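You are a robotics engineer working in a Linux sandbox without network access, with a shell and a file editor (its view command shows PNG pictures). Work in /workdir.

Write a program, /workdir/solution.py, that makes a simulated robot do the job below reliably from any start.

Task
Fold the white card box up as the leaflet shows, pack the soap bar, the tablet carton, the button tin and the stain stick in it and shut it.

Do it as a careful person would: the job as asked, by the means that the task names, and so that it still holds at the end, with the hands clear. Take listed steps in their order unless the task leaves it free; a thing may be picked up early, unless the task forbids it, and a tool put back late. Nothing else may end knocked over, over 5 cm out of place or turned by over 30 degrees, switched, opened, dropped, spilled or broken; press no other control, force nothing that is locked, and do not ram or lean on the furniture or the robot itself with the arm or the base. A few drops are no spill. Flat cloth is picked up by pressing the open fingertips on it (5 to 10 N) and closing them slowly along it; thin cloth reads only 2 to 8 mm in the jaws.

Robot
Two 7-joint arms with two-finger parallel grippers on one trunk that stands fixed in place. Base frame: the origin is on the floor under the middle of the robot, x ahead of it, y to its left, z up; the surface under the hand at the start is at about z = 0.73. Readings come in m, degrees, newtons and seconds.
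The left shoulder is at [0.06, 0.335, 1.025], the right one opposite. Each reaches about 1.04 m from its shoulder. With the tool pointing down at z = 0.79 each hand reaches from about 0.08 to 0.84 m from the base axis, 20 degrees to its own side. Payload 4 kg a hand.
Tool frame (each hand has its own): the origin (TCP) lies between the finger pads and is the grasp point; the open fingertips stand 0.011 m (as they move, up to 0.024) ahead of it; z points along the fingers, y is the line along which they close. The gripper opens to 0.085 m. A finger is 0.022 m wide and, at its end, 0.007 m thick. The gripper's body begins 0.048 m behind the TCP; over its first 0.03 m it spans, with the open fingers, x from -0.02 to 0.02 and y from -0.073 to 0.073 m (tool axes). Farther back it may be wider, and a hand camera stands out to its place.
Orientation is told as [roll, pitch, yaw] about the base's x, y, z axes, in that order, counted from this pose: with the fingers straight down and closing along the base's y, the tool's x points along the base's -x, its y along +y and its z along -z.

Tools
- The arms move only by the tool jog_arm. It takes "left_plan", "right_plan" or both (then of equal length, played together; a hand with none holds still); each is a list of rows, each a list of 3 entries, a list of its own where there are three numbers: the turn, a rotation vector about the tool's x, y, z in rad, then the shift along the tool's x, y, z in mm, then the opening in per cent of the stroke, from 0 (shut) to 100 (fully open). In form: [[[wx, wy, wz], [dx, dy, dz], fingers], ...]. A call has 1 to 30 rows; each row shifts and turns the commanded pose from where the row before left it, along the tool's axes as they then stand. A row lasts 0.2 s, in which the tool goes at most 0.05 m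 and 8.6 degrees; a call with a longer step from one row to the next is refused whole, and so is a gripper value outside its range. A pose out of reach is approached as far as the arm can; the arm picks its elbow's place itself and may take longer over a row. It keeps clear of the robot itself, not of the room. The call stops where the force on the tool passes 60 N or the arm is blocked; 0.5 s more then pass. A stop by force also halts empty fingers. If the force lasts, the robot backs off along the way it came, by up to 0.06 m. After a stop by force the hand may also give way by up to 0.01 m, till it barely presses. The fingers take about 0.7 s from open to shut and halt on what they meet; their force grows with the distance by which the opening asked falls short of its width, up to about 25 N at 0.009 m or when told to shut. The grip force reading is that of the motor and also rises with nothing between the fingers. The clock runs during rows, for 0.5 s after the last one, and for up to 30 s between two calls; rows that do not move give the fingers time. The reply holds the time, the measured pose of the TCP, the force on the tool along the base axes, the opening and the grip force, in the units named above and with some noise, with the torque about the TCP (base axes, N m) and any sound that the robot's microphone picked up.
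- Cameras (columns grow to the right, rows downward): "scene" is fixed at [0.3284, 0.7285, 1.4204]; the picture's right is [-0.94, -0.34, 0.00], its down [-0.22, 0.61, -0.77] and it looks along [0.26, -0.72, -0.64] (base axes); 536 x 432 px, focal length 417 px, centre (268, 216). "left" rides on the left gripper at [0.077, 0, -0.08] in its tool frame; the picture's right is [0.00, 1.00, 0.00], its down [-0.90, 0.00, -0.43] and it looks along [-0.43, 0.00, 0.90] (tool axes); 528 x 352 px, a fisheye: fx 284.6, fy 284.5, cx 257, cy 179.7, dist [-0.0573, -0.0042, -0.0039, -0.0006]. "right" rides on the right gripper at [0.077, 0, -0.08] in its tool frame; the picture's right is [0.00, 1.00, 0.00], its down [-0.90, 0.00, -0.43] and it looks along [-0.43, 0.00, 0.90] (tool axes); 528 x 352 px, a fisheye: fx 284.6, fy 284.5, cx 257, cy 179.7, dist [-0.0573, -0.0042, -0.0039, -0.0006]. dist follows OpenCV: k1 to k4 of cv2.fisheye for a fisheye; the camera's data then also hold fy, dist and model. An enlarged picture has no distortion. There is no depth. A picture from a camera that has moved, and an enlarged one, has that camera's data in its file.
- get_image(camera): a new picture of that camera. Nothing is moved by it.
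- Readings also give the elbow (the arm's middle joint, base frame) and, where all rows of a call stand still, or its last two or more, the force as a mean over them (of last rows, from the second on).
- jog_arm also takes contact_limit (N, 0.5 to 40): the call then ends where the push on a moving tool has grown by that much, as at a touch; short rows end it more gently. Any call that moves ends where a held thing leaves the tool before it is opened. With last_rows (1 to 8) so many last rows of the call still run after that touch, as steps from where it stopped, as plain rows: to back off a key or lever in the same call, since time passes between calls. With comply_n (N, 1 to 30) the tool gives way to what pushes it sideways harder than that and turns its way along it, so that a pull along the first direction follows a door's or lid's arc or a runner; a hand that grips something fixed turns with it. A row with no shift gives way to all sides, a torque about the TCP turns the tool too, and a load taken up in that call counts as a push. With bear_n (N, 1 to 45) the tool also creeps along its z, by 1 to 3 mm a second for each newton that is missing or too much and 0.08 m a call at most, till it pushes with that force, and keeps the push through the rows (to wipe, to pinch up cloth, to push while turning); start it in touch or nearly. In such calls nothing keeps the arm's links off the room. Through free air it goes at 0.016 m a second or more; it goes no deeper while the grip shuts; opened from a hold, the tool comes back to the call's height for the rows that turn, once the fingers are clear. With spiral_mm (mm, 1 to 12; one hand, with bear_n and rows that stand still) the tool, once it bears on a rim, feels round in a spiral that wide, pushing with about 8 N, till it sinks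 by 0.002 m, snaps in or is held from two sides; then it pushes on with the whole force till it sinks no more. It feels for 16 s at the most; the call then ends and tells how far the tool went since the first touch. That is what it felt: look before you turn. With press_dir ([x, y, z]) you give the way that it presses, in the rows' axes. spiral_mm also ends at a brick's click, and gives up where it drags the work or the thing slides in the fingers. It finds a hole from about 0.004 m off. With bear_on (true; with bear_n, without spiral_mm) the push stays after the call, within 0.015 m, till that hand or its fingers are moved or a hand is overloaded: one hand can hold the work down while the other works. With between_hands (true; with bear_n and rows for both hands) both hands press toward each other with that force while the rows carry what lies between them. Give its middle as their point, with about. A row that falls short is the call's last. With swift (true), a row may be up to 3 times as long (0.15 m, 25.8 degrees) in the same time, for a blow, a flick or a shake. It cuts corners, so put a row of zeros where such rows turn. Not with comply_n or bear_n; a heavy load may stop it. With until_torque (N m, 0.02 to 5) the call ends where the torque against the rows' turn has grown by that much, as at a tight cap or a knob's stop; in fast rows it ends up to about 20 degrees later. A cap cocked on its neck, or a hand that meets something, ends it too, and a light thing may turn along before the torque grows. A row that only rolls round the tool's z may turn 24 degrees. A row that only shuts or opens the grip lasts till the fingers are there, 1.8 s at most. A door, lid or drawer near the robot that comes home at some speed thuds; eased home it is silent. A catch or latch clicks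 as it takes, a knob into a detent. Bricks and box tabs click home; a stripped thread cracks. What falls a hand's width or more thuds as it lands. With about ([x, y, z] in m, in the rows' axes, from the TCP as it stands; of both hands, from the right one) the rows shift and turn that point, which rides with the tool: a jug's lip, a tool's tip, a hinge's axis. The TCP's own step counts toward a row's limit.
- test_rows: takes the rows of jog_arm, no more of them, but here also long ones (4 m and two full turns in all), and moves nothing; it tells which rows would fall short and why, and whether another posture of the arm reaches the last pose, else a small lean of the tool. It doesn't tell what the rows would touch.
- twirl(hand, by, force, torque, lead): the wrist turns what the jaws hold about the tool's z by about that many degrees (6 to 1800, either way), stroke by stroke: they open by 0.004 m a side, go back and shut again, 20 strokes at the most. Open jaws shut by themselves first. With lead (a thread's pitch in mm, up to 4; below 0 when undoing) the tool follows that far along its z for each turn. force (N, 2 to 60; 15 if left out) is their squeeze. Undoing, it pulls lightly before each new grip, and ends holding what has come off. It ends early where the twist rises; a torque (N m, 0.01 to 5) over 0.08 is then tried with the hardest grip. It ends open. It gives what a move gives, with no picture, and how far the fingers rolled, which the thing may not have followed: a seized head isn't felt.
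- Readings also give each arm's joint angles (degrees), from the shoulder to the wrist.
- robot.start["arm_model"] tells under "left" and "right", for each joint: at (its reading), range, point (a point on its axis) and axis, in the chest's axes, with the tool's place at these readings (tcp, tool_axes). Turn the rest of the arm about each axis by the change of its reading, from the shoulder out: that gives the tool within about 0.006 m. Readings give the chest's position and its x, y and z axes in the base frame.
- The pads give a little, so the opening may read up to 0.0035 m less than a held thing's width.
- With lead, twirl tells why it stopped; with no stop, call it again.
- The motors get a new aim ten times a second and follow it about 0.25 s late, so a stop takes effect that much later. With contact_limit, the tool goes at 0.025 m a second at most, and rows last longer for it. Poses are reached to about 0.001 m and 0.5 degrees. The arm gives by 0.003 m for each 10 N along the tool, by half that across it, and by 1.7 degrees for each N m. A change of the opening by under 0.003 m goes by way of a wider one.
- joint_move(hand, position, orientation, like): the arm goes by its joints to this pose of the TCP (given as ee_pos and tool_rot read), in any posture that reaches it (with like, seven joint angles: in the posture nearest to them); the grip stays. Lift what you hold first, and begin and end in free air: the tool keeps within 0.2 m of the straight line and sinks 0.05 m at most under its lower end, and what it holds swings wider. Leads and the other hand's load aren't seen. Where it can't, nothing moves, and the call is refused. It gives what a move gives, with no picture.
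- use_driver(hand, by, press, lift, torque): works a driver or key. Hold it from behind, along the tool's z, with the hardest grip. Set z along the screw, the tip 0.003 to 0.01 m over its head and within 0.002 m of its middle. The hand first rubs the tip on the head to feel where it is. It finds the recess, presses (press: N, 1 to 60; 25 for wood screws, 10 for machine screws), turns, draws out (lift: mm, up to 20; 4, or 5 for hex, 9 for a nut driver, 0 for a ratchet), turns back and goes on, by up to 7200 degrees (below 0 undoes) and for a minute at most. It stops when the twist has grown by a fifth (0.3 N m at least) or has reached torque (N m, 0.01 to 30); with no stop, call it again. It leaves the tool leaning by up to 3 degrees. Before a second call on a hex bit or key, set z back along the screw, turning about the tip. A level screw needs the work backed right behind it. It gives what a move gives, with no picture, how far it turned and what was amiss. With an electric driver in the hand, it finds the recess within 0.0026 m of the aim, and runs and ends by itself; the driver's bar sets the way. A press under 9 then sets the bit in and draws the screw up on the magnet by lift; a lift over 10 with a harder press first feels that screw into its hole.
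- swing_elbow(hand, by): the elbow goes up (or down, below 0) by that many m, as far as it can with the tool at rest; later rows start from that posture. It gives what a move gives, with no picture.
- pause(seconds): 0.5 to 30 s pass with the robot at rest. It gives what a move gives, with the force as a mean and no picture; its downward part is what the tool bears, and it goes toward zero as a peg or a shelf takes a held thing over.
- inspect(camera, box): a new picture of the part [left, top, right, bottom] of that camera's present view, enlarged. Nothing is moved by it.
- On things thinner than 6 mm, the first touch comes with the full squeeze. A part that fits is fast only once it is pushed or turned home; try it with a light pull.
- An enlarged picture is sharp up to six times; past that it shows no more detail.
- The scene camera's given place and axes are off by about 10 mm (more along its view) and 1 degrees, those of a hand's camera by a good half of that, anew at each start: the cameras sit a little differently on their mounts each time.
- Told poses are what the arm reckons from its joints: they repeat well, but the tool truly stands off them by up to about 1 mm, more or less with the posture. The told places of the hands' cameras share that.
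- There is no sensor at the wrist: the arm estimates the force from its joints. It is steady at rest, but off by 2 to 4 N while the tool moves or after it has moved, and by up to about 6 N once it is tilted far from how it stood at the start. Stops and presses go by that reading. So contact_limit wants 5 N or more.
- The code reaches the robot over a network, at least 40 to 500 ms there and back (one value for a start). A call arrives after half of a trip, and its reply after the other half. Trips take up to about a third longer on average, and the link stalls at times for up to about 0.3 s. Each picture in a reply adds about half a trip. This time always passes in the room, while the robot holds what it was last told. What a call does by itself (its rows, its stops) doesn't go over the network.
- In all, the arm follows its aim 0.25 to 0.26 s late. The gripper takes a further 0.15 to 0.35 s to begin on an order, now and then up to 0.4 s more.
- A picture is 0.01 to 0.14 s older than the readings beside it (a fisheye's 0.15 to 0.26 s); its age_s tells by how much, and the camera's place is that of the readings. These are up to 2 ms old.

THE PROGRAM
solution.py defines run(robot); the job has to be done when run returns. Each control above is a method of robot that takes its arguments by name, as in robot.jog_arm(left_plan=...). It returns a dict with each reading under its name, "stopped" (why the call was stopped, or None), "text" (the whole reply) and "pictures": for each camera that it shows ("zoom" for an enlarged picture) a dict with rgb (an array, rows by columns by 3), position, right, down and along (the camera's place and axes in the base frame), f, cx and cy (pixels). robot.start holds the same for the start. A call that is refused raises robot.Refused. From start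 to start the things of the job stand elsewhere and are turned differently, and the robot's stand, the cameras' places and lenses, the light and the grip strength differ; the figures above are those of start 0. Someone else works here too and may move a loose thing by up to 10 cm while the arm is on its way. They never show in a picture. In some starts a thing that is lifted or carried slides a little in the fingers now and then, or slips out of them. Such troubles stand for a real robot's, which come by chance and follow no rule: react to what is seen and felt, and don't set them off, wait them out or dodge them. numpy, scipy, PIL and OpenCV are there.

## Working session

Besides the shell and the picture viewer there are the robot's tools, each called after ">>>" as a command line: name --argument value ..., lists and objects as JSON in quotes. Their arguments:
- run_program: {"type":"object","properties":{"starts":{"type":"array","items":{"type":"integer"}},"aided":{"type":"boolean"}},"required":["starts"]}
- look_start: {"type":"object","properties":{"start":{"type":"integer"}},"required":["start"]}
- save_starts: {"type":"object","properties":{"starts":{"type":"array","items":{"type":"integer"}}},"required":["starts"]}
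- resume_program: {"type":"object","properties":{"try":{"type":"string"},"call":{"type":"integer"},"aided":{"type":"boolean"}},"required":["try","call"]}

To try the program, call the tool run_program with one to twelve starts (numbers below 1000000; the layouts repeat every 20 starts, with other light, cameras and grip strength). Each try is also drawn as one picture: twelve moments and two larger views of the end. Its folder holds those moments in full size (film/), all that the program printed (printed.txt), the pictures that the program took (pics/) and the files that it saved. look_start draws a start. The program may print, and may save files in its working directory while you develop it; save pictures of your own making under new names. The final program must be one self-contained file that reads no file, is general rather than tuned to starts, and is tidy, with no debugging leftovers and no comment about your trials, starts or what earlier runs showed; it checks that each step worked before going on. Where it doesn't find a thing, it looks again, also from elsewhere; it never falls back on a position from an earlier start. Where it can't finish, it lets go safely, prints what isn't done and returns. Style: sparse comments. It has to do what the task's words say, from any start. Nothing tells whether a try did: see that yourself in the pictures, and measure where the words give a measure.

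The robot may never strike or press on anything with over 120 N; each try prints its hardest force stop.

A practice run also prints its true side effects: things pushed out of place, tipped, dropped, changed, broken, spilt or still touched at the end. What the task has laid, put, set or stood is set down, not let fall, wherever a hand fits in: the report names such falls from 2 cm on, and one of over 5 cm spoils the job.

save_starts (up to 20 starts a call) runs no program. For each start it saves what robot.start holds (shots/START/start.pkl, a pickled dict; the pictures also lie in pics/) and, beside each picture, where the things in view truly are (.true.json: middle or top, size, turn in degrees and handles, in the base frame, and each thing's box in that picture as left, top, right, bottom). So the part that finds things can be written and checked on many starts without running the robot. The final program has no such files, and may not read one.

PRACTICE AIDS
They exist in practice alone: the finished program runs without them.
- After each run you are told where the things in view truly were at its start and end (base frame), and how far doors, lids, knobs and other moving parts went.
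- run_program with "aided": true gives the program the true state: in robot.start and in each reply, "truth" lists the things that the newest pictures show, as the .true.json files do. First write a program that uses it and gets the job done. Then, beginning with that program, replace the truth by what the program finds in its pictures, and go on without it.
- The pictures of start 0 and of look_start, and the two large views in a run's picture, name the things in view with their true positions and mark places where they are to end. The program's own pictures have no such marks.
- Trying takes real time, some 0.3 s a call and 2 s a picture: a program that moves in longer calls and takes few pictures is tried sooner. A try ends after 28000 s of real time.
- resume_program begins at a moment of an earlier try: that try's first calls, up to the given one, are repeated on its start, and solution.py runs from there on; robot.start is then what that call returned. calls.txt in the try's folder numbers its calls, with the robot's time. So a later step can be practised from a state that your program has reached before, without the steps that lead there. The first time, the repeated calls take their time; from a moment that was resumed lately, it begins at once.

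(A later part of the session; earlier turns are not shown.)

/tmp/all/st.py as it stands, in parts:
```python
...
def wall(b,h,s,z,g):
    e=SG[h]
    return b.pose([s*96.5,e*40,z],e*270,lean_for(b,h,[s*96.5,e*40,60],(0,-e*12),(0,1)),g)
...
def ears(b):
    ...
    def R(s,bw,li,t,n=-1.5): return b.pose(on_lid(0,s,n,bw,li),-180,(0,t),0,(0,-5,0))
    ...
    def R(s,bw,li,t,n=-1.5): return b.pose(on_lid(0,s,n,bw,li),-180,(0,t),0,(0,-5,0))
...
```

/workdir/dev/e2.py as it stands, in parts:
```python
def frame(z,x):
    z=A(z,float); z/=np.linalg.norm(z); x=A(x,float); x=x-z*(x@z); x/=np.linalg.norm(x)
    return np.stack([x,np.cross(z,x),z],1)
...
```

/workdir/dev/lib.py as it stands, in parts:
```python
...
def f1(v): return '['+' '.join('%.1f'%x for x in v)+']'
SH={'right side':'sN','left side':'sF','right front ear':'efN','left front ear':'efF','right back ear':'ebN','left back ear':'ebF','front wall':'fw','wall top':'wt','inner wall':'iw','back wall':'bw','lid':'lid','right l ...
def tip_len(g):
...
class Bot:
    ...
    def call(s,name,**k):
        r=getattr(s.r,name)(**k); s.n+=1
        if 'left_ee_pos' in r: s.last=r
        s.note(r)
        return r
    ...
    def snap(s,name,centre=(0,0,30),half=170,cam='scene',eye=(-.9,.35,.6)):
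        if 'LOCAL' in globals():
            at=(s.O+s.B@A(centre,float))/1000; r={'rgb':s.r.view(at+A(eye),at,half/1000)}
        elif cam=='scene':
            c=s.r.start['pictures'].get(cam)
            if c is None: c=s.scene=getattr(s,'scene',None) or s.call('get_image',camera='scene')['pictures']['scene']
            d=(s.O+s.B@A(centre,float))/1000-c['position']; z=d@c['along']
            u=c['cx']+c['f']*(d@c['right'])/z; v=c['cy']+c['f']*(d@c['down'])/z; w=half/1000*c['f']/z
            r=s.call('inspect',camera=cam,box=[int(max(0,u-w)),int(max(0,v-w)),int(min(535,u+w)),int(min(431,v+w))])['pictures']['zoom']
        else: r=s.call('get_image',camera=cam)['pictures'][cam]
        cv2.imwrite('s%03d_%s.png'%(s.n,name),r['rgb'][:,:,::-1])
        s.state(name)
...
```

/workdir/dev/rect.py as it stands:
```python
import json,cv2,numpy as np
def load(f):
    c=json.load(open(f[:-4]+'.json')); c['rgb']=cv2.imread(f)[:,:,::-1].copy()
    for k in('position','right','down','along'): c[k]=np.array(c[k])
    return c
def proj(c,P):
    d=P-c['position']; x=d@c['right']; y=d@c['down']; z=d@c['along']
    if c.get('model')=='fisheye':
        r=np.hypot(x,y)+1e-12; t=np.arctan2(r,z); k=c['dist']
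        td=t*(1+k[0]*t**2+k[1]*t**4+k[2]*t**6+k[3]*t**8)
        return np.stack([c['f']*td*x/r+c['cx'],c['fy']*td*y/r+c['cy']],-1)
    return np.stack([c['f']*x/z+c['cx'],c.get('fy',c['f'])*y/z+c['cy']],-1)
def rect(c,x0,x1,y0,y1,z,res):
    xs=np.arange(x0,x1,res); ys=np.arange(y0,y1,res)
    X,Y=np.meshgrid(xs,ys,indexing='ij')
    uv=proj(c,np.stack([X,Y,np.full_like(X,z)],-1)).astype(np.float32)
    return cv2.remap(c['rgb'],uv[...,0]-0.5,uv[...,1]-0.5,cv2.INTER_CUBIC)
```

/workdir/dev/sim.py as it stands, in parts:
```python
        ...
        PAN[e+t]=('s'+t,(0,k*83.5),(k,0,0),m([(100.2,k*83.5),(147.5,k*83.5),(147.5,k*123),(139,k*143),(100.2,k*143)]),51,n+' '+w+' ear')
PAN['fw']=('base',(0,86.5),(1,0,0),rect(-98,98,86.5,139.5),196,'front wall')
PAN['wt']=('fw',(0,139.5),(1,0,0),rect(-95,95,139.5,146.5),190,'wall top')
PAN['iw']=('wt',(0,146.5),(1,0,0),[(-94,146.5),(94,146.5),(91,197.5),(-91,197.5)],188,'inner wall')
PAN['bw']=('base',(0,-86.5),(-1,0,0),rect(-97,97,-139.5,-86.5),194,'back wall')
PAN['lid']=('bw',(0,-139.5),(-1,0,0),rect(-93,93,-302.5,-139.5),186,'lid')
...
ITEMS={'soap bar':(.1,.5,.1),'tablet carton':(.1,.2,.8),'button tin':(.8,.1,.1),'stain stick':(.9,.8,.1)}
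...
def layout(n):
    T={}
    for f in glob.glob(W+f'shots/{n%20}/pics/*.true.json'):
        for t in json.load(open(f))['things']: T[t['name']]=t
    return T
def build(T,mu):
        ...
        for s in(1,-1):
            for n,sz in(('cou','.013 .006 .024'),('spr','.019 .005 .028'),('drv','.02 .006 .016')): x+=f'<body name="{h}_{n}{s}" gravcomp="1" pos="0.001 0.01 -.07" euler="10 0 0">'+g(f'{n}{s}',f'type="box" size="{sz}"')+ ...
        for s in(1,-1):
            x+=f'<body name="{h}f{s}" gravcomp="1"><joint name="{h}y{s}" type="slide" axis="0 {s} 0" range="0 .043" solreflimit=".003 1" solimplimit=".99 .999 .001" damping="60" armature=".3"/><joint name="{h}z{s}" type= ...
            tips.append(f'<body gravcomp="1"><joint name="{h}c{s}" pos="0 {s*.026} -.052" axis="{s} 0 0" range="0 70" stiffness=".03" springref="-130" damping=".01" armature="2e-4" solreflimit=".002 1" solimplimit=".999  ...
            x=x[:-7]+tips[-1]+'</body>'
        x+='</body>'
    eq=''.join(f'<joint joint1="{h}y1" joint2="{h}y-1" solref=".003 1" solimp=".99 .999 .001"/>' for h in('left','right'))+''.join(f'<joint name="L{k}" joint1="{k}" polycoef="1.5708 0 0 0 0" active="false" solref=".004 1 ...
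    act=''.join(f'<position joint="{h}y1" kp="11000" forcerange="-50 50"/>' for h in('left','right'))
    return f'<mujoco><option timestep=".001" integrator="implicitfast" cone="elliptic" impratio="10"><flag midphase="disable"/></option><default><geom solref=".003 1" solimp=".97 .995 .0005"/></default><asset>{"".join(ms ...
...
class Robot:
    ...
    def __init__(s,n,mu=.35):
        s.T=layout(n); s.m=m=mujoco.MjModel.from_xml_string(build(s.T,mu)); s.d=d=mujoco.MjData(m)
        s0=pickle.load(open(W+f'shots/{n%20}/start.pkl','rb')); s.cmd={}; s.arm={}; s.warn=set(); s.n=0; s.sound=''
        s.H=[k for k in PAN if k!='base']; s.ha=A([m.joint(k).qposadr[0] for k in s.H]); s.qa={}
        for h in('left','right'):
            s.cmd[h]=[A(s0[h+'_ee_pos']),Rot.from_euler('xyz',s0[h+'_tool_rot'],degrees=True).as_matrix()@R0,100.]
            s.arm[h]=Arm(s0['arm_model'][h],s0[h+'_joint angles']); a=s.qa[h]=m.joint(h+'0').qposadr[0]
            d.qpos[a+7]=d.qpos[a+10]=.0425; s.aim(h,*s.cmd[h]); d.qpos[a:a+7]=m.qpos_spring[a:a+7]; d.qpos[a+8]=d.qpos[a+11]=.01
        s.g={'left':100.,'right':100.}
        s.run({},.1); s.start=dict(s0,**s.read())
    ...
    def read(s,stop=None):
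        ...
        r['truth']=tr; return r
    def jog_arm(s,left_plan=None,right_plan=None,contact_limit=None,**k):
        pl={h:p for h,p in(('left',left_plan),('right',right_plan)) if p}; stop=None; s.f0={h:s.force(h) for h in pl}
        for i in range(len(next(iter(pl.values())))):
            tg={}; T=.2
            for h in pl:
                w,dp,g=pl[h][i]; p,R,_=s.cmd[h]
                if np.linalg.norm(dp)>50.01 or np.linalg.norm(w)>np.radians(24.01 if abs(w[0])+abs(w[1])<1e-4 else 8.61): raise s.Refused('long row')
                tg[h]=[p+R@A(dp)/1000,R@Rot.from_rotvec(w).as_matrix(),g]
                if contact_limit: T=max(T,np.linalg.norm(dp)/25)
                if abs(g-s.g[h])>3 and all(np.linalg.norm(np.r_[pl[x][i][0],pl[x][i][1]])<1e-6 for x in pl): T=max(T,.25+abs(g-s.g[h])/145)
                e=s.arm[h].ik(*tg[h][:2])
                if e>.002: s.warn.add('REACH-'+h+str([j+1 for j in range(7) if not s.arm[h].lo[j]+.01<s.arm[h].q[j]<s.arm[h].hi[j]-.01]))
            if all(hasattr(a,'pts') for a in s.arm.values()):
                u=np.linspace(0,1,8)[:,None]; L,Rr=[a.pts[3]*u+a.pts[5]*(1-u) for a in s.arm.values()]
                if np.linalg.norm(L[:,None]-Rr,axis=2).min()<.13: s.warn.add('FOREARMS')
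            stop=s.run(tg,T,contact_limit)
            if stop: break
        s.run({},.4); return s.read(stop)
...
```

```bash
cd /workdir; cat > /tmp/col.py <<'EOF'
import sys; sys.path.insert(0,'dev')
from sim import layout, ITEMS
from rect import *
import glob
out={k:[] for k in list(ITEMS)+['wood','table']}
for n in range(20):
    T=layout(n)
    for h in('left','right'):
        c=load(f'shots/{n}/pics/000_{h}.png'); im=c['rgb'].astype(float); o=np.array(T['white card box']['centre'])
        def pix(P):
            uv=proj(c,P).round().astype(int); ok=(uv[:,0]>30)&(uv[:,0]<498)&(uv[:,1]>5)&(uv[:,1]<230); return im[uv[ok,1],uv[ok,0]]
        g=np.random.uniform(-1,1,(3000,3))
        w=pix(o+g*[.08,.2,0]+[0,-.07,0])
        if len(w)<50: continue
        w=np.median(w,0)
        def hs(p):
            q=cv2.cvtColor((p/w)[None].astype(np.float32),cv2.COLOR_RGB2HSV)[0]; return q
        p=pix(o+g*[.06,.02,0]+[0,.22,0]); 
        if len(p): out['wood'].append(hs(p))
        p=pix(o+g*[.01,.3,0]+[-.18,0,-.012]); 
        if len(p): out['table'].append(hs(p))
        for k in ITEMS:
            t=T[k]; a=np.radians(t['yaw']); R=np.array([[np.cos(a),-np.sin(a),0],[np.sin(a),np.cos(a),0],[0,0,1]])
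            p=pix(np.array(t['centre'])+(g*np.array(t['size'])*[.35,.25,0]+[0,0,.01])@R.T)
            if len(p)>2500: out[k].append(hs(p))
for k,v in out.items():
    m=np.array([np.median(q,0) for q in v]); q=np.concatenate(v); q[:,0]=(q[:,0]+60)%360-60; m[:,0]=(m[:,0]+60)%360-60
    print(k,len(v),'medians min',m.min(0).round(2),'max',m.max(0).round(2),'\n   pct5',np.percentile(q,5,0).round(2),'25',np.percentile(q,25,0).round(2),'75',np.percentile(q,75,0).round(2),'95',np.percentile(q,95,0).round(2))
EOF
python3 /tmp/col.py; grep -h -o "stopped in row[^']*" runs/0*/log.txt | sed 's/[0-9]\+/N/g' | sort | uniq -c; grep -h -o "[^']*out of reach[^']*" runs/016*/log.txt | head -3
```

```text
soap bar 13 medians min [114.39   0.25   0.57] max [122.49   0.36   0.79] 
   pct5 [112.14   0.14   0.54] 25 [115.44   0.22   0.65] 75 [120.34   0.37   0.82] 95 [123.55   0.4    0.99]
tablet carton 16 medians min [215.65   0.47   0.67] max [217.33   0.66   0.99] 
   pct5 [214.47   0.29   0.7 ] 25 [215.73   0.43   0.8 ] 75 [216.95   0.67   0.95] 95 [217.77   0.7    1.12]
button tin 18 medians min [2.57 0.52 0.52] max [4.75 0.75 0.98] 
   pct5 [2.11 0.38 0.55] 25 [3.06 0.5  0.68] 75 [4.35 0.73 0.88] 95 [5.57 0.77 1.06]
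stain stick 17 medians min [44.17  0.6   0.69] max [48.93  0.74  1.03] 
   pct5 [43.44  0.6   0.54] 25 [44.92  0.66  0.72] 75 [47.27  0.74  0.93] 95 [49.02  0.85  1.05]
wood 33 medians min [3.209e+01 1.000e-02 7.700e-01] max [240.     0.39   1.05] 
   pct5 [31.83  0.19  0.76] 25 [33.37  0.32  0.84] 75 [35.45  0.38  0.93] 95 [37.45  0.4   0.99]
table 36 medians min [34.04  0.05  0.51] max [201.18   0.32   0.86] 
   pct5 [3.383e+01 3.000e-02 5.000e-01] 25 [1.7787e+02 7.0000e-02 6.9000e-01] 75 [1.9691e+02 1.0000e-01 8.4000e-01] 95 [2.0258e+02 2.0000e-01 9.1000e-01]
      1 stopped in row N (left hand): the force on the tool passed its limit at N N (the readings are from after the stop); the commanded pose is now the measured one
      1 stopped in row N (left hand): the force on the tool passed its limit at N N (the readings are from after the stop); the commanded pose is now the measured one [
      1 stopped in row N (right hand): the force on the tool passed its limit at N N (the readings are from after the stop); the commanded pose is now the measured one
      1 stopped in row N (right hand): the force on the tool passed its limit at N N (the readings are from after the stop); the commanded pose is now the measured one [
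right hand out of reach, approached as far as the arm can: row 1 (row 1: joint 4 at its end (1 is at the shoulder); short by 0.015 m and 0.0 degrees)
```

```bash
cd /workdir; cat > dev/main.py <<'EOF'
"""Fold the card box up, pack the four things in it and shut it.

Lengths are in mm and angles in degrees. The box frame has its origin on the board under the
middle of the base panel: X points away from the robot, Y to the front wall and Z up.
A hand's pose is [x, y, z, yaw, lean along x, lean along y, opening in %] in the base frame.
"""
from collections import namedtuple

import cv2
import numpy as np
from scipy.ndimage import map_coordinates
from scipy.optimize import least_squares
from scipy.spatial.transform import Rotation

LEFT, RIGHT = 1, -1
FAR, NEAR = 1, -1
FRONT, BACK = 1, -1
HAND = {LEFT: 'left', RIGHT: 'right'}

STROKE = 0.85
WRIST = 309
CAMERA = (77, 0, -104)
TABLE = 730
BOARD = (165, 440, 12)
OVERHANG = 10
LID_SLOPE = 54

Item = namedtuple('Item', 'name size hue spread saturation end place')
ITEMS = [
    Item('soap bar', (68, 44, 20), 117, 35, 0.17, FRONT, (35, 34)),
    Item('tablet carton', (70, 46, 20), 217, 12, 0.36, FRONT, (-35, 32)),
    Item('button tin', (56, 40, 18), 3, 13, 0.42, BACK, (-35, -41)),
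    Item('stain stick', (72, 26, 20), 49, 9, 0.54, BACK, (22, -41)),
]


class Hitch(Exception):
    """A step went wrong and may be tried again."""


class GiveUp(Exception):
    """A step can't be done."""


# ---------------------------------------------------------------- geometry

def sin(angle):
    return np.sin(np.radians(angle))


def cos(angle):
    return np.cos(np.radians(angle))


def vec(*values):
    return np.array(values, float)


def turn(*rotation):
    return Rotation.from_rotvec(np.radians(rotation)).as_matrix()


def wrap(angle, period=360):
    return (angle + period / 2) % period - period / 2


class Frame:
    def __init__(self, origin, yaw):
        self.origin, self.yaw, self.axes = vec(*origin), yaw, turn(0, 0, yaw)

    def out(self, points):
        return np.asarray(points, float) @ self.axes.T + self.origin

    def into(self, points):
        return (points - self.origin) @ self.axes

    def moved(self, x, y, yaw):
        return Frame(self.out((x, y, 0)), self.yaw + yaw)


# ---------------------------------------------------------------- the blank

Panel = namedtuple('Panel', 'parent hinge outward outline')


def side(s):
    return ('far' if s == FAR else 'near') + ' side'


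def wing(s):
    return ('far' if s == FAR else 'near') + ' wing'


def ear(s, e):
    return side(s) + (' front ear' if e == FRONT else ' back ear')


def oblong(x0, x1, y0, y1):
    return [(x0, y0), (x1, y0), (x1, y1), (x0, y1)]


def blank():
    rows = [
        ('base', None, (0, 0), (0, 0), oblong(-96.5, 96.5, -86.5, 86.5)),
        ('front wall', 'base', (0, 86.5), (0, 1), oblong(-98, 98, 86.5, 139.5)),
        ('wall top', 'front wall', (0, 139.5), (0, 1), oblong(-95, 95, 139.5, 146.5)),
        ('inner wall', 'wall top', (0, 146.5), (0, 1), [(-94, 146.5), (94, 146.5), (91, 198), (-91, 198)]),
        ('back wall', 'base', (0, -86.5), (0, -1), oblong(-97, 97, -139.5, -86.5)),
        ('lid', 'back wall', (0, -139.5), (0, -1), oblong(-92, 92, -302.5, -139.5)),
        ('flap', 'lid', (0, -302.5), (0, -1), [(-90, -302.5), (90, -302.5), (79, -347.5), (-79, -347.5)]),
    ]
    ear_shape = np.array([(100, 83.5), (149, 83.5), (149, 123), (139, 143.5), (100, 143.5)])
    wing_shape = np.array([(92, -143), (109, -149), (121, -159), (131, -175), (137, -196), (137, -282), (92, -299)])
    for s in (NEAR, FAR):
        rows.append((side(s), 'base', (s * 96.5, 0), (s, 0), oblong(s * 96.5, s * 150, -83.5, 83.5)))
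        rows.append((wing(s), 'lid', (s * 92, 0), (s, 0), wing_shape * (s, 1)))
        rows += [(ear(s, e), side(s), (0, e * 83.5), (0, e), ear_shape * (s, e)) for e in (FRONT, BACK)]
    return {name: Panel(parent, vec(*hinge, 0), vec(*outward, 0), cv2.convexHull(np.float32(outline))[:, 0])
            for name, parent, hinge, outward, outline in rows}


def trace(outline, spacing=4):
    """Points along an anticlockwise outline, and its direction at each."""
    corners = np.c_[outline, np.zeros(len(outline))]
    points, tangents = [], []
    for a, b in zip(corners, np.roll(corners, -1, 0)):
        length = np.linalg.norm(b - a)
        for share in np.arange(3, length - 2, spacing) / length:
            points.append(a + (b - a) * share)
            tangents.append((b - a) / length)
    return np.array(points), np.array(tangents)


def border(name):
    """A panel's traced outline, and for each point the panel that is hinged on there."""
    points, tangents = trace(PANELS[name].outline)
    neighbours = np.full(len(points), None)
    for other, panel in PANELS.items():
        if panel.parent and name in (other, panel.parent):
            on_hinge = abs((points - panel.hinge) @ panel.outward) < 0.5
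            neighbours[on_hinge] = panel.parent if other == name else other
    return points, tangents, neighbours


PANELS = blank()
BORDERS = {name: border(name) for name in PANELS}
EARS = [(FAR, BACK), (FAR, FRONT), (NEAR, BACK), (NEAR, FRONT)]
LID_PARTS = ['back wall', 'lid', 'flap', wing(NEAR), wing(FAR)]
FRONT_PARTS = {'front wall': 90, 'wall top': 90, 'inner wall': 90}


def placed_panels(angles):
    places = {'base': (np.eye(3), vec(0, 0, 1.5))}
    for name, panel in list(PANELS.items())[1:]:
        axes, origin = places[panel.parent]
        fold = turn(*np.cross(panel.outward, (0, 0, 1)) * angles[name])
        places[name] = (axes @ fold, origin + axes @ (panel.hinge - fold @ panel.hinge))
    return places


def card_edges(angles, eye, names):
    """The edges of these panels that the eye sees, each with the card's face on its left."""
    places = placed_panels(angles)
    facing = {name: np.sign((eye - origin) @ axes[:, 2]) for name, (axes, origin) in places.items()}
    points, tangents = [], []
    for name in names:
        local, along, neighbours = BORDERS[name]
        shown = np.array([facing.get(other) != facing[name] for other in neighbours])
        axes, origin = places[name]
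        points.append((local[shown] + (0, 0, 1.5 * facing[name])) @ axes.T + origin)
        tangents.append(along[shown] @ axes.T * facing[name])
    points, tangents = np.concatenate(points), np.concatenate(tangents)
    clear = np.ones(len(points), bool)
    for name, (axes, origin) in places.items():
        start, end = (points - origin) @ axes, (eye - origin) @ axes
        share = start[:, 2] / (start[:, 2] - end[2] + 1e-9)
        corners = PANELS[name].outline
        hit = (start + (end - start) * share[:, None])[:, None, :2] - corners
        run = np.roll(corners, -1, 0) - corners
        inside = (run[:, 0] * hit[..., 1] > run[:, 1] * hit[..., 0]).all(1)
        clear &= ~(inside & (share > 0.015) & (share < 1))
    return points[clear], tangents[clear]


def on_lid(x, along, off, back, lid=0, tilt=0):
    """A point `along` the lid from its hinge and `off` it on its inner side."""
    def way(angle):
        return vec(0, -cos(angle), sin(angle))
    slope = tilt + back + lid
    return (vec(x, 88, 0) + 174.5 * way(tilt) + 1.5 * way(tilt + 90) + 53 * way(tilt + back)
            + along * way(slope) + off * way(slope + 90))


# ---------------------------------------------------------------- seeing

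class View:
    """A hand camera's picture. `mount` is the camera's shift and turn from where it is told to sit."""

    def __init__(self, hand, picture, mount):
        self.hand, self.picture, self.mount = hand, picture, mount
        self.rgb = cv2.GaussianBlur(np.float32(picture['rgb']), (0, 0), 0.7)
        red, blue = self.rgb[..., 0], self.rgb[..., 2]
        self.layers = {'card': blue + 10, 'wood': (red - blue) / (red + blue + 20) + 0.5}
        self.focal = vec(picture['f'], picture['fy'])
        self.centre = vec(picture['cx'], picture['cy'])

    def place(self):
        axes = np.array([self.picture[key] for key in ('right', 'down', 'along')], float)
        return vec(*self.picture['position']) * 1000 + self.mount[:3] @ axes, turn(*self.mount[3:]) @ axes

    def bend(self, angle):
        return angle * (1 + angle ** 2 * np.polyval(self.picture['dist'][::-1], angle ** 2))

    def project(self, points):
        eye, axes = self.place()
        local = (points - eye) @ axes.T
        radius = np.hypot(local[..., :1], local[..., 1:2]) + 1e-9
        return self.centre + self.focal * local[..., :2] * self.bend(np.arctan2(radius, local[..., 2:])) / radius

    def rays(self, pixels):
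        flat = (pixels - self.centre) / self.focal
        radius = np.linalg.norm(flat, axis=1, keepdims=True) + 1e-9
        angles = np.linspace(0, 1.3, 300)
        angle = np.interp(radius, self.bend(angles), angles)
        return np.c_[flat / radius * np.sin(angle), np.cos(angle)] @ self.place()[1]

    def shows(self, pixels):
        """Which pixels lie in the lens's circle and beside the shut fingers."""
        x, y = np.moveaxis(pixels - self.centre, -1, 0)
        height = self.rgb.shape[0]
        framed = (np.hypot(x, y) < 250) & (abs(pixels[..., 1] - height / 2) < height / 2 - 5)
        return framed & ~((y > 42) & (abs(x) < 32 + 0.9 * (y - 42)))

    def edges(self, frame, points, tangents):
        """Pixels and outward normals of edge points."""
        pixels = self.project(frame.out(points))
        run = self.project(frame.out(points + tangents)) - pixels
        return pixels, run[:, ::-1] * (-1, 1) / (np.linalg.norm(run, axis=1, keepdims=True) + 1e-9)

    def drops(self, layer, pixels, normals, reach):
        """How steeply the layer falls outward, every half pixel within `reach` of each edge point."""
        steps = np.arange(-reach - 1, reach + 1.1, 0.5)
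        at = pixels[:, None] + normals[:, None] * steps[:, None]
        values = map_coordinates(self.layers[layer], [at[..., 1], at[..., 0]], order=1, mode='nearest')
        return (values[:, :-4] - values[:, 4:]) / values.max(1, keepdims=True, initial=1e-3)

    def support(self, frame, edges, layer='card'):
        """Near 1 where the picture shows these edges, near 0 where it doesn't."""
        pixels, normals = self.edges(frame, *edges)
        seen = self.shows(pixels)
        drops = self.drops(layer, pixels[seen], normals[seen], 1) * (0.8, 0.95, 1, 0.95, 0.8)
        return np.tanh(drops.max(1) / 0.1).sum() / (seen.sum() + 4)

    def search(self, frame, edges, span, swing, step, layer='card'):
        """The frame within `span` and `swing` of this one whose edges lie best on the picture."""
        points, tangents = (part[::len(edges[0]) // 130 + 1] for part in edges)
        soft = cv2.GaussianBlur(self.layers[layer], (0, 0), step / 3)
        line = np.arange(-span, span + 1, step)
        shifts = np.stack(np.meshgrid(line, line, [0]), -1).reshape(-1, 3)
        best = (-np.inf, frame)
        for yaw in np.arange(-swing, swing + 0.1, step / 3):
            turned = frame.moved(0, 0, yaw)
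            across = self.edges(turned, points, tangents)[1] * step * 0.6
            pixels = self.project(turned.out(points) + shifts[:, None])
            inner, outer = (cv2.remap(soft, np.float32(pixels + sign * across), None, cv2.INTER_LINEAR,
                                      borderMode=cv2.BORDER_REPLICATE) for sign in (-1, 1))
            score = (np.tanh(8 * (inner - outer) / (inner + outer)) * self.shows(pixels)).sum(1)
            if score.max() > best[0]:
                best = (score.max(), Frame(turned.origin + shifts[score.argmax()], turned.yaw))
        return best[1]

    def matches(self, frame, edges, layer, reach):
        """Edge points with the nearest edge pixel in the picture and a weighted normal for each."""
        pixels, normals = self.edges(frame, *edges)
        drops = self.drops(layer, pixels, normals, reach)
        offsets = np.linspace(-reach, reach, drops.shape[1])
        peak = (drops * (1 - 0.4 * (offsets / reach) ** 2)).argmax(1)
        weights = np.maximum(drops, 1e-4) ** 4 * (abs(offsets - offsets[peak, None]) < 1.6)
        found = pixels + normals * (weights @ offsets / weights.sum(1))[:, None]
        strength = drops[np.arange(len(peak)), peak]
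        good = self.shows(pixels) & (strength > 0.05) & (abs(offsets[peak]) < reach)
        return edges[0][good], found[good], (normals * np.tanh(strength / 0.15)[:, None])[good]


def align(frame, sights, layer='card', mounts=(), reaches=(5, 3, 2)):
    """Fit the frame, and the given camera mounts in place, to pairs of a view and its edges."""
    def apply(x):
        for mount, values in zip(mounts, x[3:].reshape(-1, 6)):
            mount[:] = values
        return frame.moved(*x[:3])

    def misfit(x):
        moved = apply(x)
        gaps = [((view.project(moved.out(points)) - found) * normals).sum(1)
                for view, (points, found, normals) in pairs]
        return np.concatenate(gaps + [x / leeway])

    leeway = vec(30, 30, 10, *(2, 2, 2, 0.25, 0.25, 0.25) * len(mounts))
    x = np.concatenate([np.zeros(3), *mounts])
    for reach in reaches:
        pairs = [(view, view.matches(apply(x), edges, layer, reach)) for view, edges in sights]
        x = least_squares(misfit, x, loss='soft_l1', f_scale=0.4, x_scale=leeway, max_nfev=15).x
    return apply(x)


Found = namedtuple('Found', 'centre yaw size floor misfit')


def cuboid(x, y, yaw, size, floor):
    corners = [(a * size[0] / 2, b * size[1] / 2, c * size[2]) for a in (-1, 1) for b in (-1, 1) for c in (0, 1)]
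    return Frame((x, y, floor), yaw).out(corners)


def fit_cuboid(outline, eye, size, floor):
    """Fit a block to an outline cast from the eye on the plane Z = 10."""
    ways = np.array([(cos(a), sin(a)) for a in range(0, 360, 10)]).T
    extent = (outline @ ways).max(0)

    def misfit(x):
        rays = cuboid(*x[:3], size, floor) - eye
        cast = eye + rays * (10 - eye[2]) / rays[:, 2:]
        return np.append((cast[:, :2] @ ways).max(0) + x[3] - extent, 3 * x[3])

    centre, _, yaw = cv2.minAreaRect(np.float32(outline))
    fit = min((least_squares(misfit, [*centre, yaw + quarter, 0], max_nfev=25) for quarter in (0, 90)),
              key=lambda result: result.cost)
    return Found(fit.x[:2], fit.x[2], size, floor, np.sqrt(np.mean(fit.fun ** 2)))


def find_item(view, item, white, box, floor_at):
    """Where the item lies in the box frame, if the view shows the whole of it."""
    hue, saturation, value = cv2.split(cv2.cvtColor(np.float32(view.rgb / white), cv2.COLOR_RGB2HSV))
    mask = (abs(wrap(hue - item.hue)) < item.spread) & (saturation > item.saturation) & (value > 0.15)
    mask = cv2.morphologyEx(np.uint8(mask), cv2.MORPH_CLOSE, np.ones((5, 5)))
    mask = cv2.morphologyEx(mask, cv2.MORPH_OPEN, np.ones((3, 3)))
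    eye = box.into(view.place()[0])
    length, width, height = item.size
    fits = []
    for contour in cv2.findContours(mask, cv2.RETR_EXTERNAL, cv2.CHAIN_APPROX_NONE)[0]:
        if len(contour) < 40:
            continue
        rays = view.rays(cv2.convexHull(contour)[:, 0]) @ box.axes
        outline = (eye + rays * (10 - eye[2]) / rays[:, 2:])[:, :2]
        floor = floor_at((outline.min(0) + outline.max(0)) / 2)
        if floor is not None and 25 < np.ptp(outline, axis=0).max() < 140:
            for size in (item.size, (length, height, width), (width, height, length)):
                fits.append(fit_cuboid(outline, eye, size, floor))
    best = min(fits, key=lambda fit: fit.misfit + (fit.size != item.size), default=None)
    return best if best and best.misfit < 3 else None


# ---------------------------------------------------------------- moving

def tool_axes(pose):
    return turn(pose[5], -pose[4], 0) @ turn(0, 0, pose[3]) @ np.diag([-1., 1, -1])


def tip_length(opening):
    return 24 - 57.15 + np.sqrt(57.15 ** 2 - (opening * STROKE / 2 - 5) ** 2)


def fingertip(pose):
    return pose[:3] + tool_axes(pose)[:, 2] * tip_length(pose[6])


def arm_span(hand, pose):
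    return pose[:3] - WRIST * tool_axes(pose)[:, 2] - (60, 335 * hand, 1025)


def in_reach(hand, pose, margin=12):
    return 250 + margin < np.linalg.norm(arm_span(hand, pose)) < 730 - margin * 0.7


def leant_into_reach(hand, pose, margin=0, free=(1, 1)):
    """The pose, leant about the fingertips as far as the arm needs."""
    pose, tip = pose.copy(), fingertip(pose)
    for _ in range(60):
        if in_reach(hand, pose, margin):
            break
        span = arm_span(hand, pose)
        way = span[:2] * free
        pose[4:6] += way / np.linalg.norm(way) * np.sign(np.linalg.norm(span) - 500)
        pose[:3] += tip - fingertip(pose)
    return pose


def interpolate(start, way, step, swing):
    rows = []
    for end in way:
        gap = end - start
        count = max(np.linalg.norm(gap[:3]) / step, (abs(gap[3]) * 1.02 + np.linalg.norm(gap[4:6])) / swing)
        count = max(1, int(count + 0.999))
        rows += [start + gap * (i + 1) / count for i in range(count)]
        start = end
    return rows


class Arms:
    """Moves the hands through poses and keeps track of where they were told to be."""

    def __init__(self, robot):
        self.robot, self.reading = robot, robot.start
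        self.clicks = self.moves = 0
        self.aim = {}
        for hand in HAND:
            roll = self.reading[HAND[hand] + '_joint angles'][6]
            self.aim[hand] = vec(0, 0, 0, hand * (150 - roll), 0, 0, min(100, self.width(hand) / STROKE))
            self.aim[hand] = self.measured(hand)

    def call(self, control, **arguments):
        reply = getattr(self.robot, control)(**arguments)
        self.clicks += sum(line.count('click') for line in reply['text'].splitlines() if line.startswith('heard'))
        if 'left_ee_pos' in reply:
            self.reading = reply
        return reply

    def width(self, hand):
        return self.reading[HAND[hand] + '_width'] * 1000

    def measured(self, hand):
        tilt = Rotation.from_euler('xyz', self.reading[HAND[hand] + '_tool_rot'], degrees=True).as_matrix()
        down = -tilt[:, 2]
        lean = down[:2] / (np.hypot(*down[:2]) + 1e-12) * np.degrees(np.arccos(min(1, -down[2])))
        level = turn(-lean[1], lean[0], 0) @ tilt
        yaw = self.aim[hand][3]
        yaw += wrap(np.degrees(np.arctan2(level[1, 0], level[0, 0])) - yaw)
        return vec(*np.multiply(self.reading[HAND[hand] + '_ee_pos'], 1000), yaw, *lean, self.aim[hand][6])

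    def play(self, ways, step=45, swing=8.4, **options):
        """Take each hand through its poses. Tells whether a touch ended the move early."""
        rows = {}
        for hand, way in ways.items():
            poses = [leant_into_reach(hand, pose) for pose in interpolate(self.aim[hand], way, step, swing)]
            rows[hand] = interpolate(self.aim[hand], poses, 49, 8.5)
        count = max(map(len, rows.values()))
        self.moves += 1
        for first in range(0, count, 30):
            plans, aims = {}, dict(self.aim)
            for hand, poses in rows.items():
                plan = plans[HAND[hand] + '_plan'] = []
                for pose in (poses + poses[-1:] * count)[first:min(count, first + 30)]:
                    axes = tool_axes(aims[hand])
                    plan.append([Rotation.from_matrix(axes.T @ tool_axes(pose)).as_rotvec().tolist(),
                                 ((pose - aims[hand])[:3] @ axes).tolist(), float(np.clip(pose[6], 0, 100))])
                    aims[hand] = pose
            reply = self.call('jog_arm', **plans, **options)
            self.aim = aims
            if reply['stopped'] or 'out of reach' in reply['text']:
                for hand in rows:
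                    self.aim[hand] = self.measured(hand)
                if reply['stopped'] and 'contact_limit' in options:
                    return True
                raise Hitch(reply['stopped'] or 'a pose is out of reach')
        return False

    def go(self, hand, *way, **options):
        return self.play({hand: way}, **options)

    def grip(self, hand, opening):
        self.go(hand, vec(*self.aim[hand][:6], opening))

    def pause(self, seconds):
        self.call('pause', seconds=seconds)


# ---------------------------------------------------------------- the job

class Job:
    def __init__(self, robot):
        self.arms = Arms(robot)
        self.box = Frame((500, 90, TABLE + BOARD[2]), 0)
        self.board = None
        self.angles = dict.fromkeys(PANELS, 0)
        self.mounts = {hand: np.zeros(6) for hand in HAND}
        self.white = {}
        self.view = self.viewed_at = None
        self.wings_done = set()
        self.carrying = None

    # ---- poses in the box frame

    def pose(self, point, yaw, lean=(0, 0), opening=0, offset=(0, 0, 0)):
        """The pose that puts the fingertips, or a spot at `offset` from them, at the point."""
        pose = vec(0, 0, 0, yaw + self.box.yaw, *self.box.axes[:2, :2] @ lean, opening)
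        pose[:3] = self.box.out(point) - tool_axes(pose) @ (vec(*offset) + (0, 0, tip_length(opening)))
        return pose

    def lean_for(self, hand, point, lean, free=(1, 1)):
        return leant_into_reach(hand, self.pose(point, 0, lean), 12, free)[4:6] @ self.box.axes[:2, :2]

    def shifted(self, hand, shift, opening=None):
        aim = self.arms.aim[hand]
        return vec(*aim[:3] + self.box.axes @ shift, *aim[3:6], aim[6] if opening is None else opening)

    def tip(self, hand):
        return self.box.into(fingertip(self.arms.measured(hand)))

    def route(self, hand, goal, height=100):
        """A way to the goal that passes over the walls and the open lid."""
        ends = [self.arms.aim[hand], goal]
        tips = self.box.into(np.array([fingertip(pose) for pose in ends]))
        if self.angles['back wall'] > 15 and tips[:, 1].min() < -100 and tips[:, 1].max() > -290:
            height = 240
        lifts = [vec(0, 0, max(0, height - tip[2]), 0, 0, 0, 0) for tip in tips]
        return [ends[0] + lifts[0], goal + lifts[1], goal]

    def parked(self, hand):
        return self.route(hand, self.pose((-30, 300 if hand == LEFT else -410, 170), hand * 200))

    def let_go(self, hand, height=65):
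        self.arms.grip(hand, 45)
        self.arms.go(hand, self.shifted(hand, (0, 0, height)))

    def pinch(self, hand, above, pose, thickness, what):
        """Come down over a wall with open fingers and shut them on it."""
        self.arms.go(hand, *self.route(hand, above, 80))
        self.arms.go(hand, vec(*pose[:2], pose[2] + 2, *pose[3:6], above[6]), pose)
        self.arms.grip(hand, 0)
        if abs(self.arms.width(hand) - thickness) > 2:
            raise Hitch(f'the fingers did not get the {what}')

    # ---- looking

    def photograph(self, hand, spot, height, yaw, clear=True):
        """A view from above the spot, with the other hand out of the way."""
        pose = self.pose((*spot, height), yaw, -12 * vec(cos(yaw), sin(yaw)), 0, CAMERA)
        ways = {hand: self.route(hand, pose) + [pose]}
        if clear:
            ways[-hand] = self.parked(-hand)
        self.arms.play(ways)
        return self.snapshot(hand)

    def snapshot(self, hand):
        picture = self.arms.call('get_image', camera=HAND[hand])['pictures'][HAND[hand]]
        return View(hand, picture, self.mounts[hand])

    def edges(self, view, names, **changes):
        return card_edges({**self.angles, **changes}, self.box.into(view.place()[0]), names)

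    def locate(self, view, names, span, swing, step):
        edges = self.edges(view, names)
        box = align(view.search(self.box, edges, span, swing, step), [(view, edges)])
        return box if view.support(box, edges) > 0.5 else None

    def landmarks(self):
        """The panels whose angles are sure enough to place the box by."""
        if self.wings_done or self.angles['back wall']:
            return [side(NEAR), side(FAR), 'wall top', ear(NEAR, BACK), ear(FAR, BACK)]
        return LID_PARTS + ([] if self.angles['front wall'] else ['inner wall'])

    def look(self, clear=True):
        """Find the box anew, unless nothing has moved since the last look."""
        if self.viewed_at == self.arms.moves:
            return self.view
        y, height = (-90, 390) if self.angles['back wall'] else (-100, 330)
        for x, rise, yaw in ((0, 0, 180), (-40, 60, 120), (0, 60, 240)):
            view = self.photograph(LEFT, (x, y if clear else 0), height + rise, yaw, clear)
            for search in ((21, 6, 3), (132, 30, 6)):
                box = self.locate(view, self.landmarks(), *search)
                if box:
                    self.box, self.view, self.viewed_at = box, view, self.arms.moves
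                    return view
        raise GiveUp('the box is not to be seen')

    def measure(self, name, low, high, also=()):
        """The angle of a panel in the last view, or -90 if none is shown."""
        angles = np.arange(low, high + 1, 1.0)
        scores = [self.view.support(self.box, self.edges(self.view, [name, *also], **{name: angle}))
                  for angle in angles]
        if max(scores) < 0.3:
            return -90
        self.angles[name] = angles[np.argmax(np.convolve(scores, (1, 2, 1), 'same'))]
        return self.angles[name]

    def survey(self):
        """Find the blank and the board, feel their height and learn how the cameras sit."""
        for spot in ((0, -60), (-100, -60), (80, -60), (0, 140), (0, -220)):
            box = self.locate(self.photograph(LEFT, spot, 410, 0), PANELS, 160, 30, 8)
            if box:
                break
        else:
            raise GiveUp('the blank is not to be seen')
        self.box = box
        views = [self.photograph(LEFT, (0, -70), 380, 0), self.photograph(LEFT, (0, 0), 290, 90)]
        self.arms.go(LEFT, self.pose((0, 0, 35), 180))
        if not self.arms.go(LEFT, self.pose((0, 0, -25), 180), step=5, contact_limit=10):
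            raise GiveUp('the blank is not to be felt')
        self.box.origin[2] += self.tip(LEFT)[2] - 3
        views += [self.photograph(RIGHT, (0, -170), height, yaw) for height, yaw in ((330, -90), (220, -270))]
        views += [self.photograph(LEFT, (0, -100), height, 180) for height in (230, 330)]
        self.box = self.locate(views[-1], PANELS, 132, 30, 6) or self.box
        self.calibrate(views)
        self.view, self.viewed_at = views[-1], self.arms.moves

    def calibrate(self, views):
        sights = [(view, self.edges(view, PANELS)) for view in views]
        self.box = align(self.box, sights, mounts=list(self.mounts.values()), reaches=(12, 8, 5, 3, 2))
        if min(view.support(self.box, edges) for view, edges in sights) < 0.5:
            raise Hitch('the views of the blank disagree')
        for view in views:
            pixels = view.project(self.box.out([(x, y, 3) for x in range(-70, 71, 10) for y in range(-290, 61, 10)]))
            columns, rows = np.int32(pixels[view.shows(pixels)]).T
            self.white[view.hand] = np.percentile(view.rgb[rows, columns], 60, axis=0)
        rim = trace(oblong(-BOARD[0], BOARD[0], -BOARD[1], BOARD[1]), 8)
        self.board = views[0].search(self.box.moved(0, -70, 0), rim, 120, 12, 6, 'wood')
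        self.board = align(self.board, [(view, rim) for view in views], 'wood')

    def on_board(self, point):
        return self.board.into(self.box.out(point))

    # ---- trying

    def attempt(self, what, done, act, tries=3):
        for _ in range(tries):
            if done():
                return
            try:
                act()
            except Hitch as trouble:
                print(f'{what}: {trouble}')
                self.withdraw()
        if not done():
            raise GiveUp(f'{what} did not work')

    def withdraw(self):
        """Set down what is carried, let go and lift the hands."""
        for hand in HAND:
            try:
                if self.carrying == hand and self.arms.width(hand) > 12:
                    self.arms.go(hand, self.shifted(hand, (0, 0, -self.tip(hand)[2])), step=5, contact_limit=7)
                if self.arms.width(hand) > 1.5:
                    self.arms.grip(hand, min(100, (self.arms.width(hand) + 16) / STROKE))
                self.arms.go(hand, self.shifted(hand, (0, 0, np.clip(200 - self.tip(hand)[2], 0, 110))), step=15)
            except Hitch as trouble:
                print(f'letting go: {trouble}')
        self.carrying = None

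    # ---- side walls

    def holder(self, hand, x, z):
        return self.pose((x, hand * 48, z), hand * 180, (0, -hand * 15))

    def take_wall(self, hand, s):
        """Pinch a side wall. Gives the grip as arguments for `pose`."""
        lean = self.lean_for(hand, (s * 96.5, hand * 40, 60), (0, -hand * 12), (0, 1))
        grip = ((s * 96.5, hand * 40, 23), hand * 270, lean)
        self.pinch(hand, self.pose((s * 96.5, hand * 40, 90), *grip[1:], 45), self.pose(*grip), 3, side(s))
        return grip

    def slide_box(self, hand, grip, shift):
        """Slide the pinched box across the board and square it to the board."""
        self.box = Frame(self.box.origin + self.board.axes[:, 0] * shift, self.board.yaw)
        self.arms.go(hand, self.pose(*grip), step=12, swing=3)

    def expose(self, s):
        """Shift the blank till a finger can get under the edge of this side."""
        for _ in range(6):
            self.look()
            shift = s * (BOARD[0] + OVERHANG) - self.on_board((s * 150, s * 35, 0))[0]
            if -4 < s * shift < 3:
                return
            if s == FAR:
                self.slide_box(RIGHT, self.take_wall(RIGHT, NEAR), shift - 35 * sin(self.box.yaw - self.board.yaw))
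                self.let_go(RIGHT)
            else:
                pull = np.clip(1.45 * shift, -60, 60)
                self.arms.go(LEFT, self.holder(LEFT, 0, 40), self.holder(LEFT, 0, 8), self.holder(LEFT, 0, -3))
                self.arms.go(LEFT, self.holder(LEFT, pull, -3), self.holder(LEFT, pull, 10), step=8)
        raise Hitch('the blank does not slide')

    def fold_side(self, s):
        """One hand holds the base down, the other lifts the side by its edge and creases it well over."""
        self.expose(s)
        arms, hand, other = self.arms, s, -s
        lean = self.lean_for(hand, (s * 170, s * 35, 50), (12 if s == NEAR else -6, -10 * s))

        def at(angle, radius, out=0, up=0):
            point = (s * (96.5 + radius * cos(angle) + 1.5 * sin(angle) + out), s * 35,
                     1.5 + radius * sin(angle) - 1.5 * cos(angle) + up)
            return self.pose(point, -180 if s == NEAR else 0, lean, 0, (11, 0, 0))

        arms.go(LEFT, self.pose((0, 70, 150), 180) if s == NEAR else self.pose((140, 70, 150), 90, lean))
        arms.play({hand: self.route(hand, at(0, 54, 8, 75), 80), other: self.route(other, self.holder(other, 0, 10))})
        arms.go(other, self.holder(other, 0, -16), step=12)
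        arms.go(hand, at(0, 54, 8, 10), at(0, 54, 7, -6), step=30)
        arms.go(hand, *[at(angle, 54, out, -6) for angle, out in ((0, -4), (10, -6), (20, -6), (35, -5))], step=6)
        arms.go(hand, *[at(angle, 38) for angle in (60, 75, 90, 110, 130, 145, 157, 168)], step=14)
        arms.pause(6)
        arms.go(hand, at(140, 40), at(110, 42), at(80, 44, 4), at(80, 50, 4, 45), step=25)
        self.clear_right()

    def clear_right(self):
        self.arms.play({RIGHT: self.parked(RIGHT), LEFT: [self.shifted(LEFT, (0, 0, 60))]})

    def side_stands(self, s):
        self.look()
        return self.measure(side(s), 0, 125) > 74

    # ---- ears

    def open_ears(self):
        self.look()
        for s in (NEAR, FAR):
            self.measure(side(s), 70, 110)
        return [(s, e) for s, e in EARS if self.measure(ear(s, e), -60, 130) < 68]

    def fold_ears(self):
        for index, (s, e) in enumerate(self.open_ears()):
            if index == 0:
                self.arms.go(LEFT, self.pose((0, 110, 130), 270, (0, -12)))
            grip = self.take_wall(-e, s)
            if index == 0:
                offset = self.on_board((0, 0, 0))[0]
                self.slide_box(-e, grip, np.clip(480 - self.box.origin[0], -38 - offset, 20 - offset))
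            self.fold_ear(s, e)
            self.let_go(-e)
            self.arms.go(-e, self.shifted(-e, (0, -e * 60, 0), 0))
        self.clear_right()

    def fold_ear(self, s, e):
        """The hand at that end of the box sweeps the ear in while the other holds its wall."""
        lean = self.lean_for(e, (s * 150, e * 110, 60), (0, -e * 8))
        most, dwell = (156, 5) if e == BACK else (150, 4)

        def at(angle, z=24, gap=0):
            along, normal = vec(-s * sin(angle), e * cos(angle)), vec(-s * cos(angle), -e * sin(angle))
            point = vec(s * 98, e * 83.5) + 40 * along - normal * (1.5 + gap + abs(normal) @ (9, 11))
            return self.pose((*point, z), e * 270, lean)

        self.arms.go(e, *self.route(e, at(-38, 85, 12), 85))
        self.arms.go(e, at(-38, 24, 12), step=30)
        self.arms.go(e, *[at(angle) for angle in (-25, 0, 25, 50, 75, *np.linspace(95, most, 4))], step=16)
        self.arms.pause(dwell)
        self.arms.go(e, at(110), at(72, 24, 8), at(72, 85, 8), step=30)

    # ---- double front wall

    def front_finger(self, y, z, lean, x):
        return self.pose((x, y, z), 180, (0, -lean), 0, (0, 7.5, 0))

    def fold_front(self):
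        self.look()
        self.raise_front()
        self.tuck_inner_wall()
        self.seat_tabs()

    def raise_front(self):
        """Tip the box to get a finger under the front panels, then lift them and lay them over the ears."""
        arms, at = self.arms, self.front_finger

        def under(angle, lean):
            return at(86.5 + 112 * cos(angle) - 22 * sin(lean), 1.5 + 112 * sin(angle) - 22 * cos(lean), lean, -45)

        arms.go(LEFT, at(235, 130, 28, -45))
        self.take_wall(RIGHT, NEAR)
        low = arms.aim[RIGHT]
        tipped = self.shifted(RIGHT, (0, -4, 17)) + (0, 0, 0, 0, 0, 9, 0)
        arms.go(RIGHT, tipped)
        arms.go(LEFT, at(222, 24, 28, -45), at(184, 16, 28, -45), step=30)
        self.angles['front wall'] = 90
        arms.play({LEFT: [under(24, 28), under(30, 26), under(36, 24)],
                   RIGHT: [(tipped + low) / 2, low, low - (0, 0, 3, 0, 0, 0, 0)]})
        arms.go(LEFT, under(50, 20), at(134, 66, 20, -45), at(110, 70, 14, -45), at(92, 74, 10, -45), step=14)
        arms.go(LEFT, at(78, 86, 10, -45), at(60, 87, 12, -35), at(46, 78, 15, -15), step=12)
        arms.go(LEFT, at(40, 67, 18, 10), at(39, 57, 24, 35), at(40, 49, 30, 50), step=12)

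    def tuck_inner_wall(self):
        """The right hand pushes the inner wall down and in while the left backs the front wall."""
        arms, x = self.arms, -32
        lean = self.lean_for(RIGHT, (x, 70, 20), (0, 22))

        def inside(y, z):
            return self.pose((x, y, z), -270, lean, 0, (-9, 0, 0))

        def outside(y):
            return self.front_finger(y, 46, 45, x)

        arms.grip(RIGHT, 45)
        arms.go(RIGHT, self.shifted(RIGHT, (0, -30, 65)), inside(-20, 95))
        arms.go(RIGHT, inside(52, 72), inside(54, 40), step=14)
        arms.go(LEFT, self.front_finger(52, 70, 36, 50), self.front_finger(105, 80, 42, 20), outside(104))
        arms.go(LEFT, outside(88), step=8)
        arms.go(RIGHT, inside(56, 30), inside(62, 21), step=6)
        for y, z, backing in ((70, 19, 87), (80, 25, 83), (87, 28, 80), (92, 30, 77), (96, 31, 74), (101, 32, 70)):
            arms.play({RIGHT: [inside(y, z)], LEFT: [outside(backing)]}, step=3)
            if self.tip(LEFT)[1] - self.tip(RIGHT)[1] < 25:
                break
        arms.play({RIGHT: [inside(60, 22)], LEFT: [outside(92)]}, step=6)
        arms.play({RIGHT: [inside(30, 30), inside(0, 100), self.pose((-60, -130, 140), -225, (0, 20))],
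                   LEFT: [outside(110), self.front_finger(120, 100, 20, 0)]}, step=25)
        self.angles.update(FRONT_PARTS)

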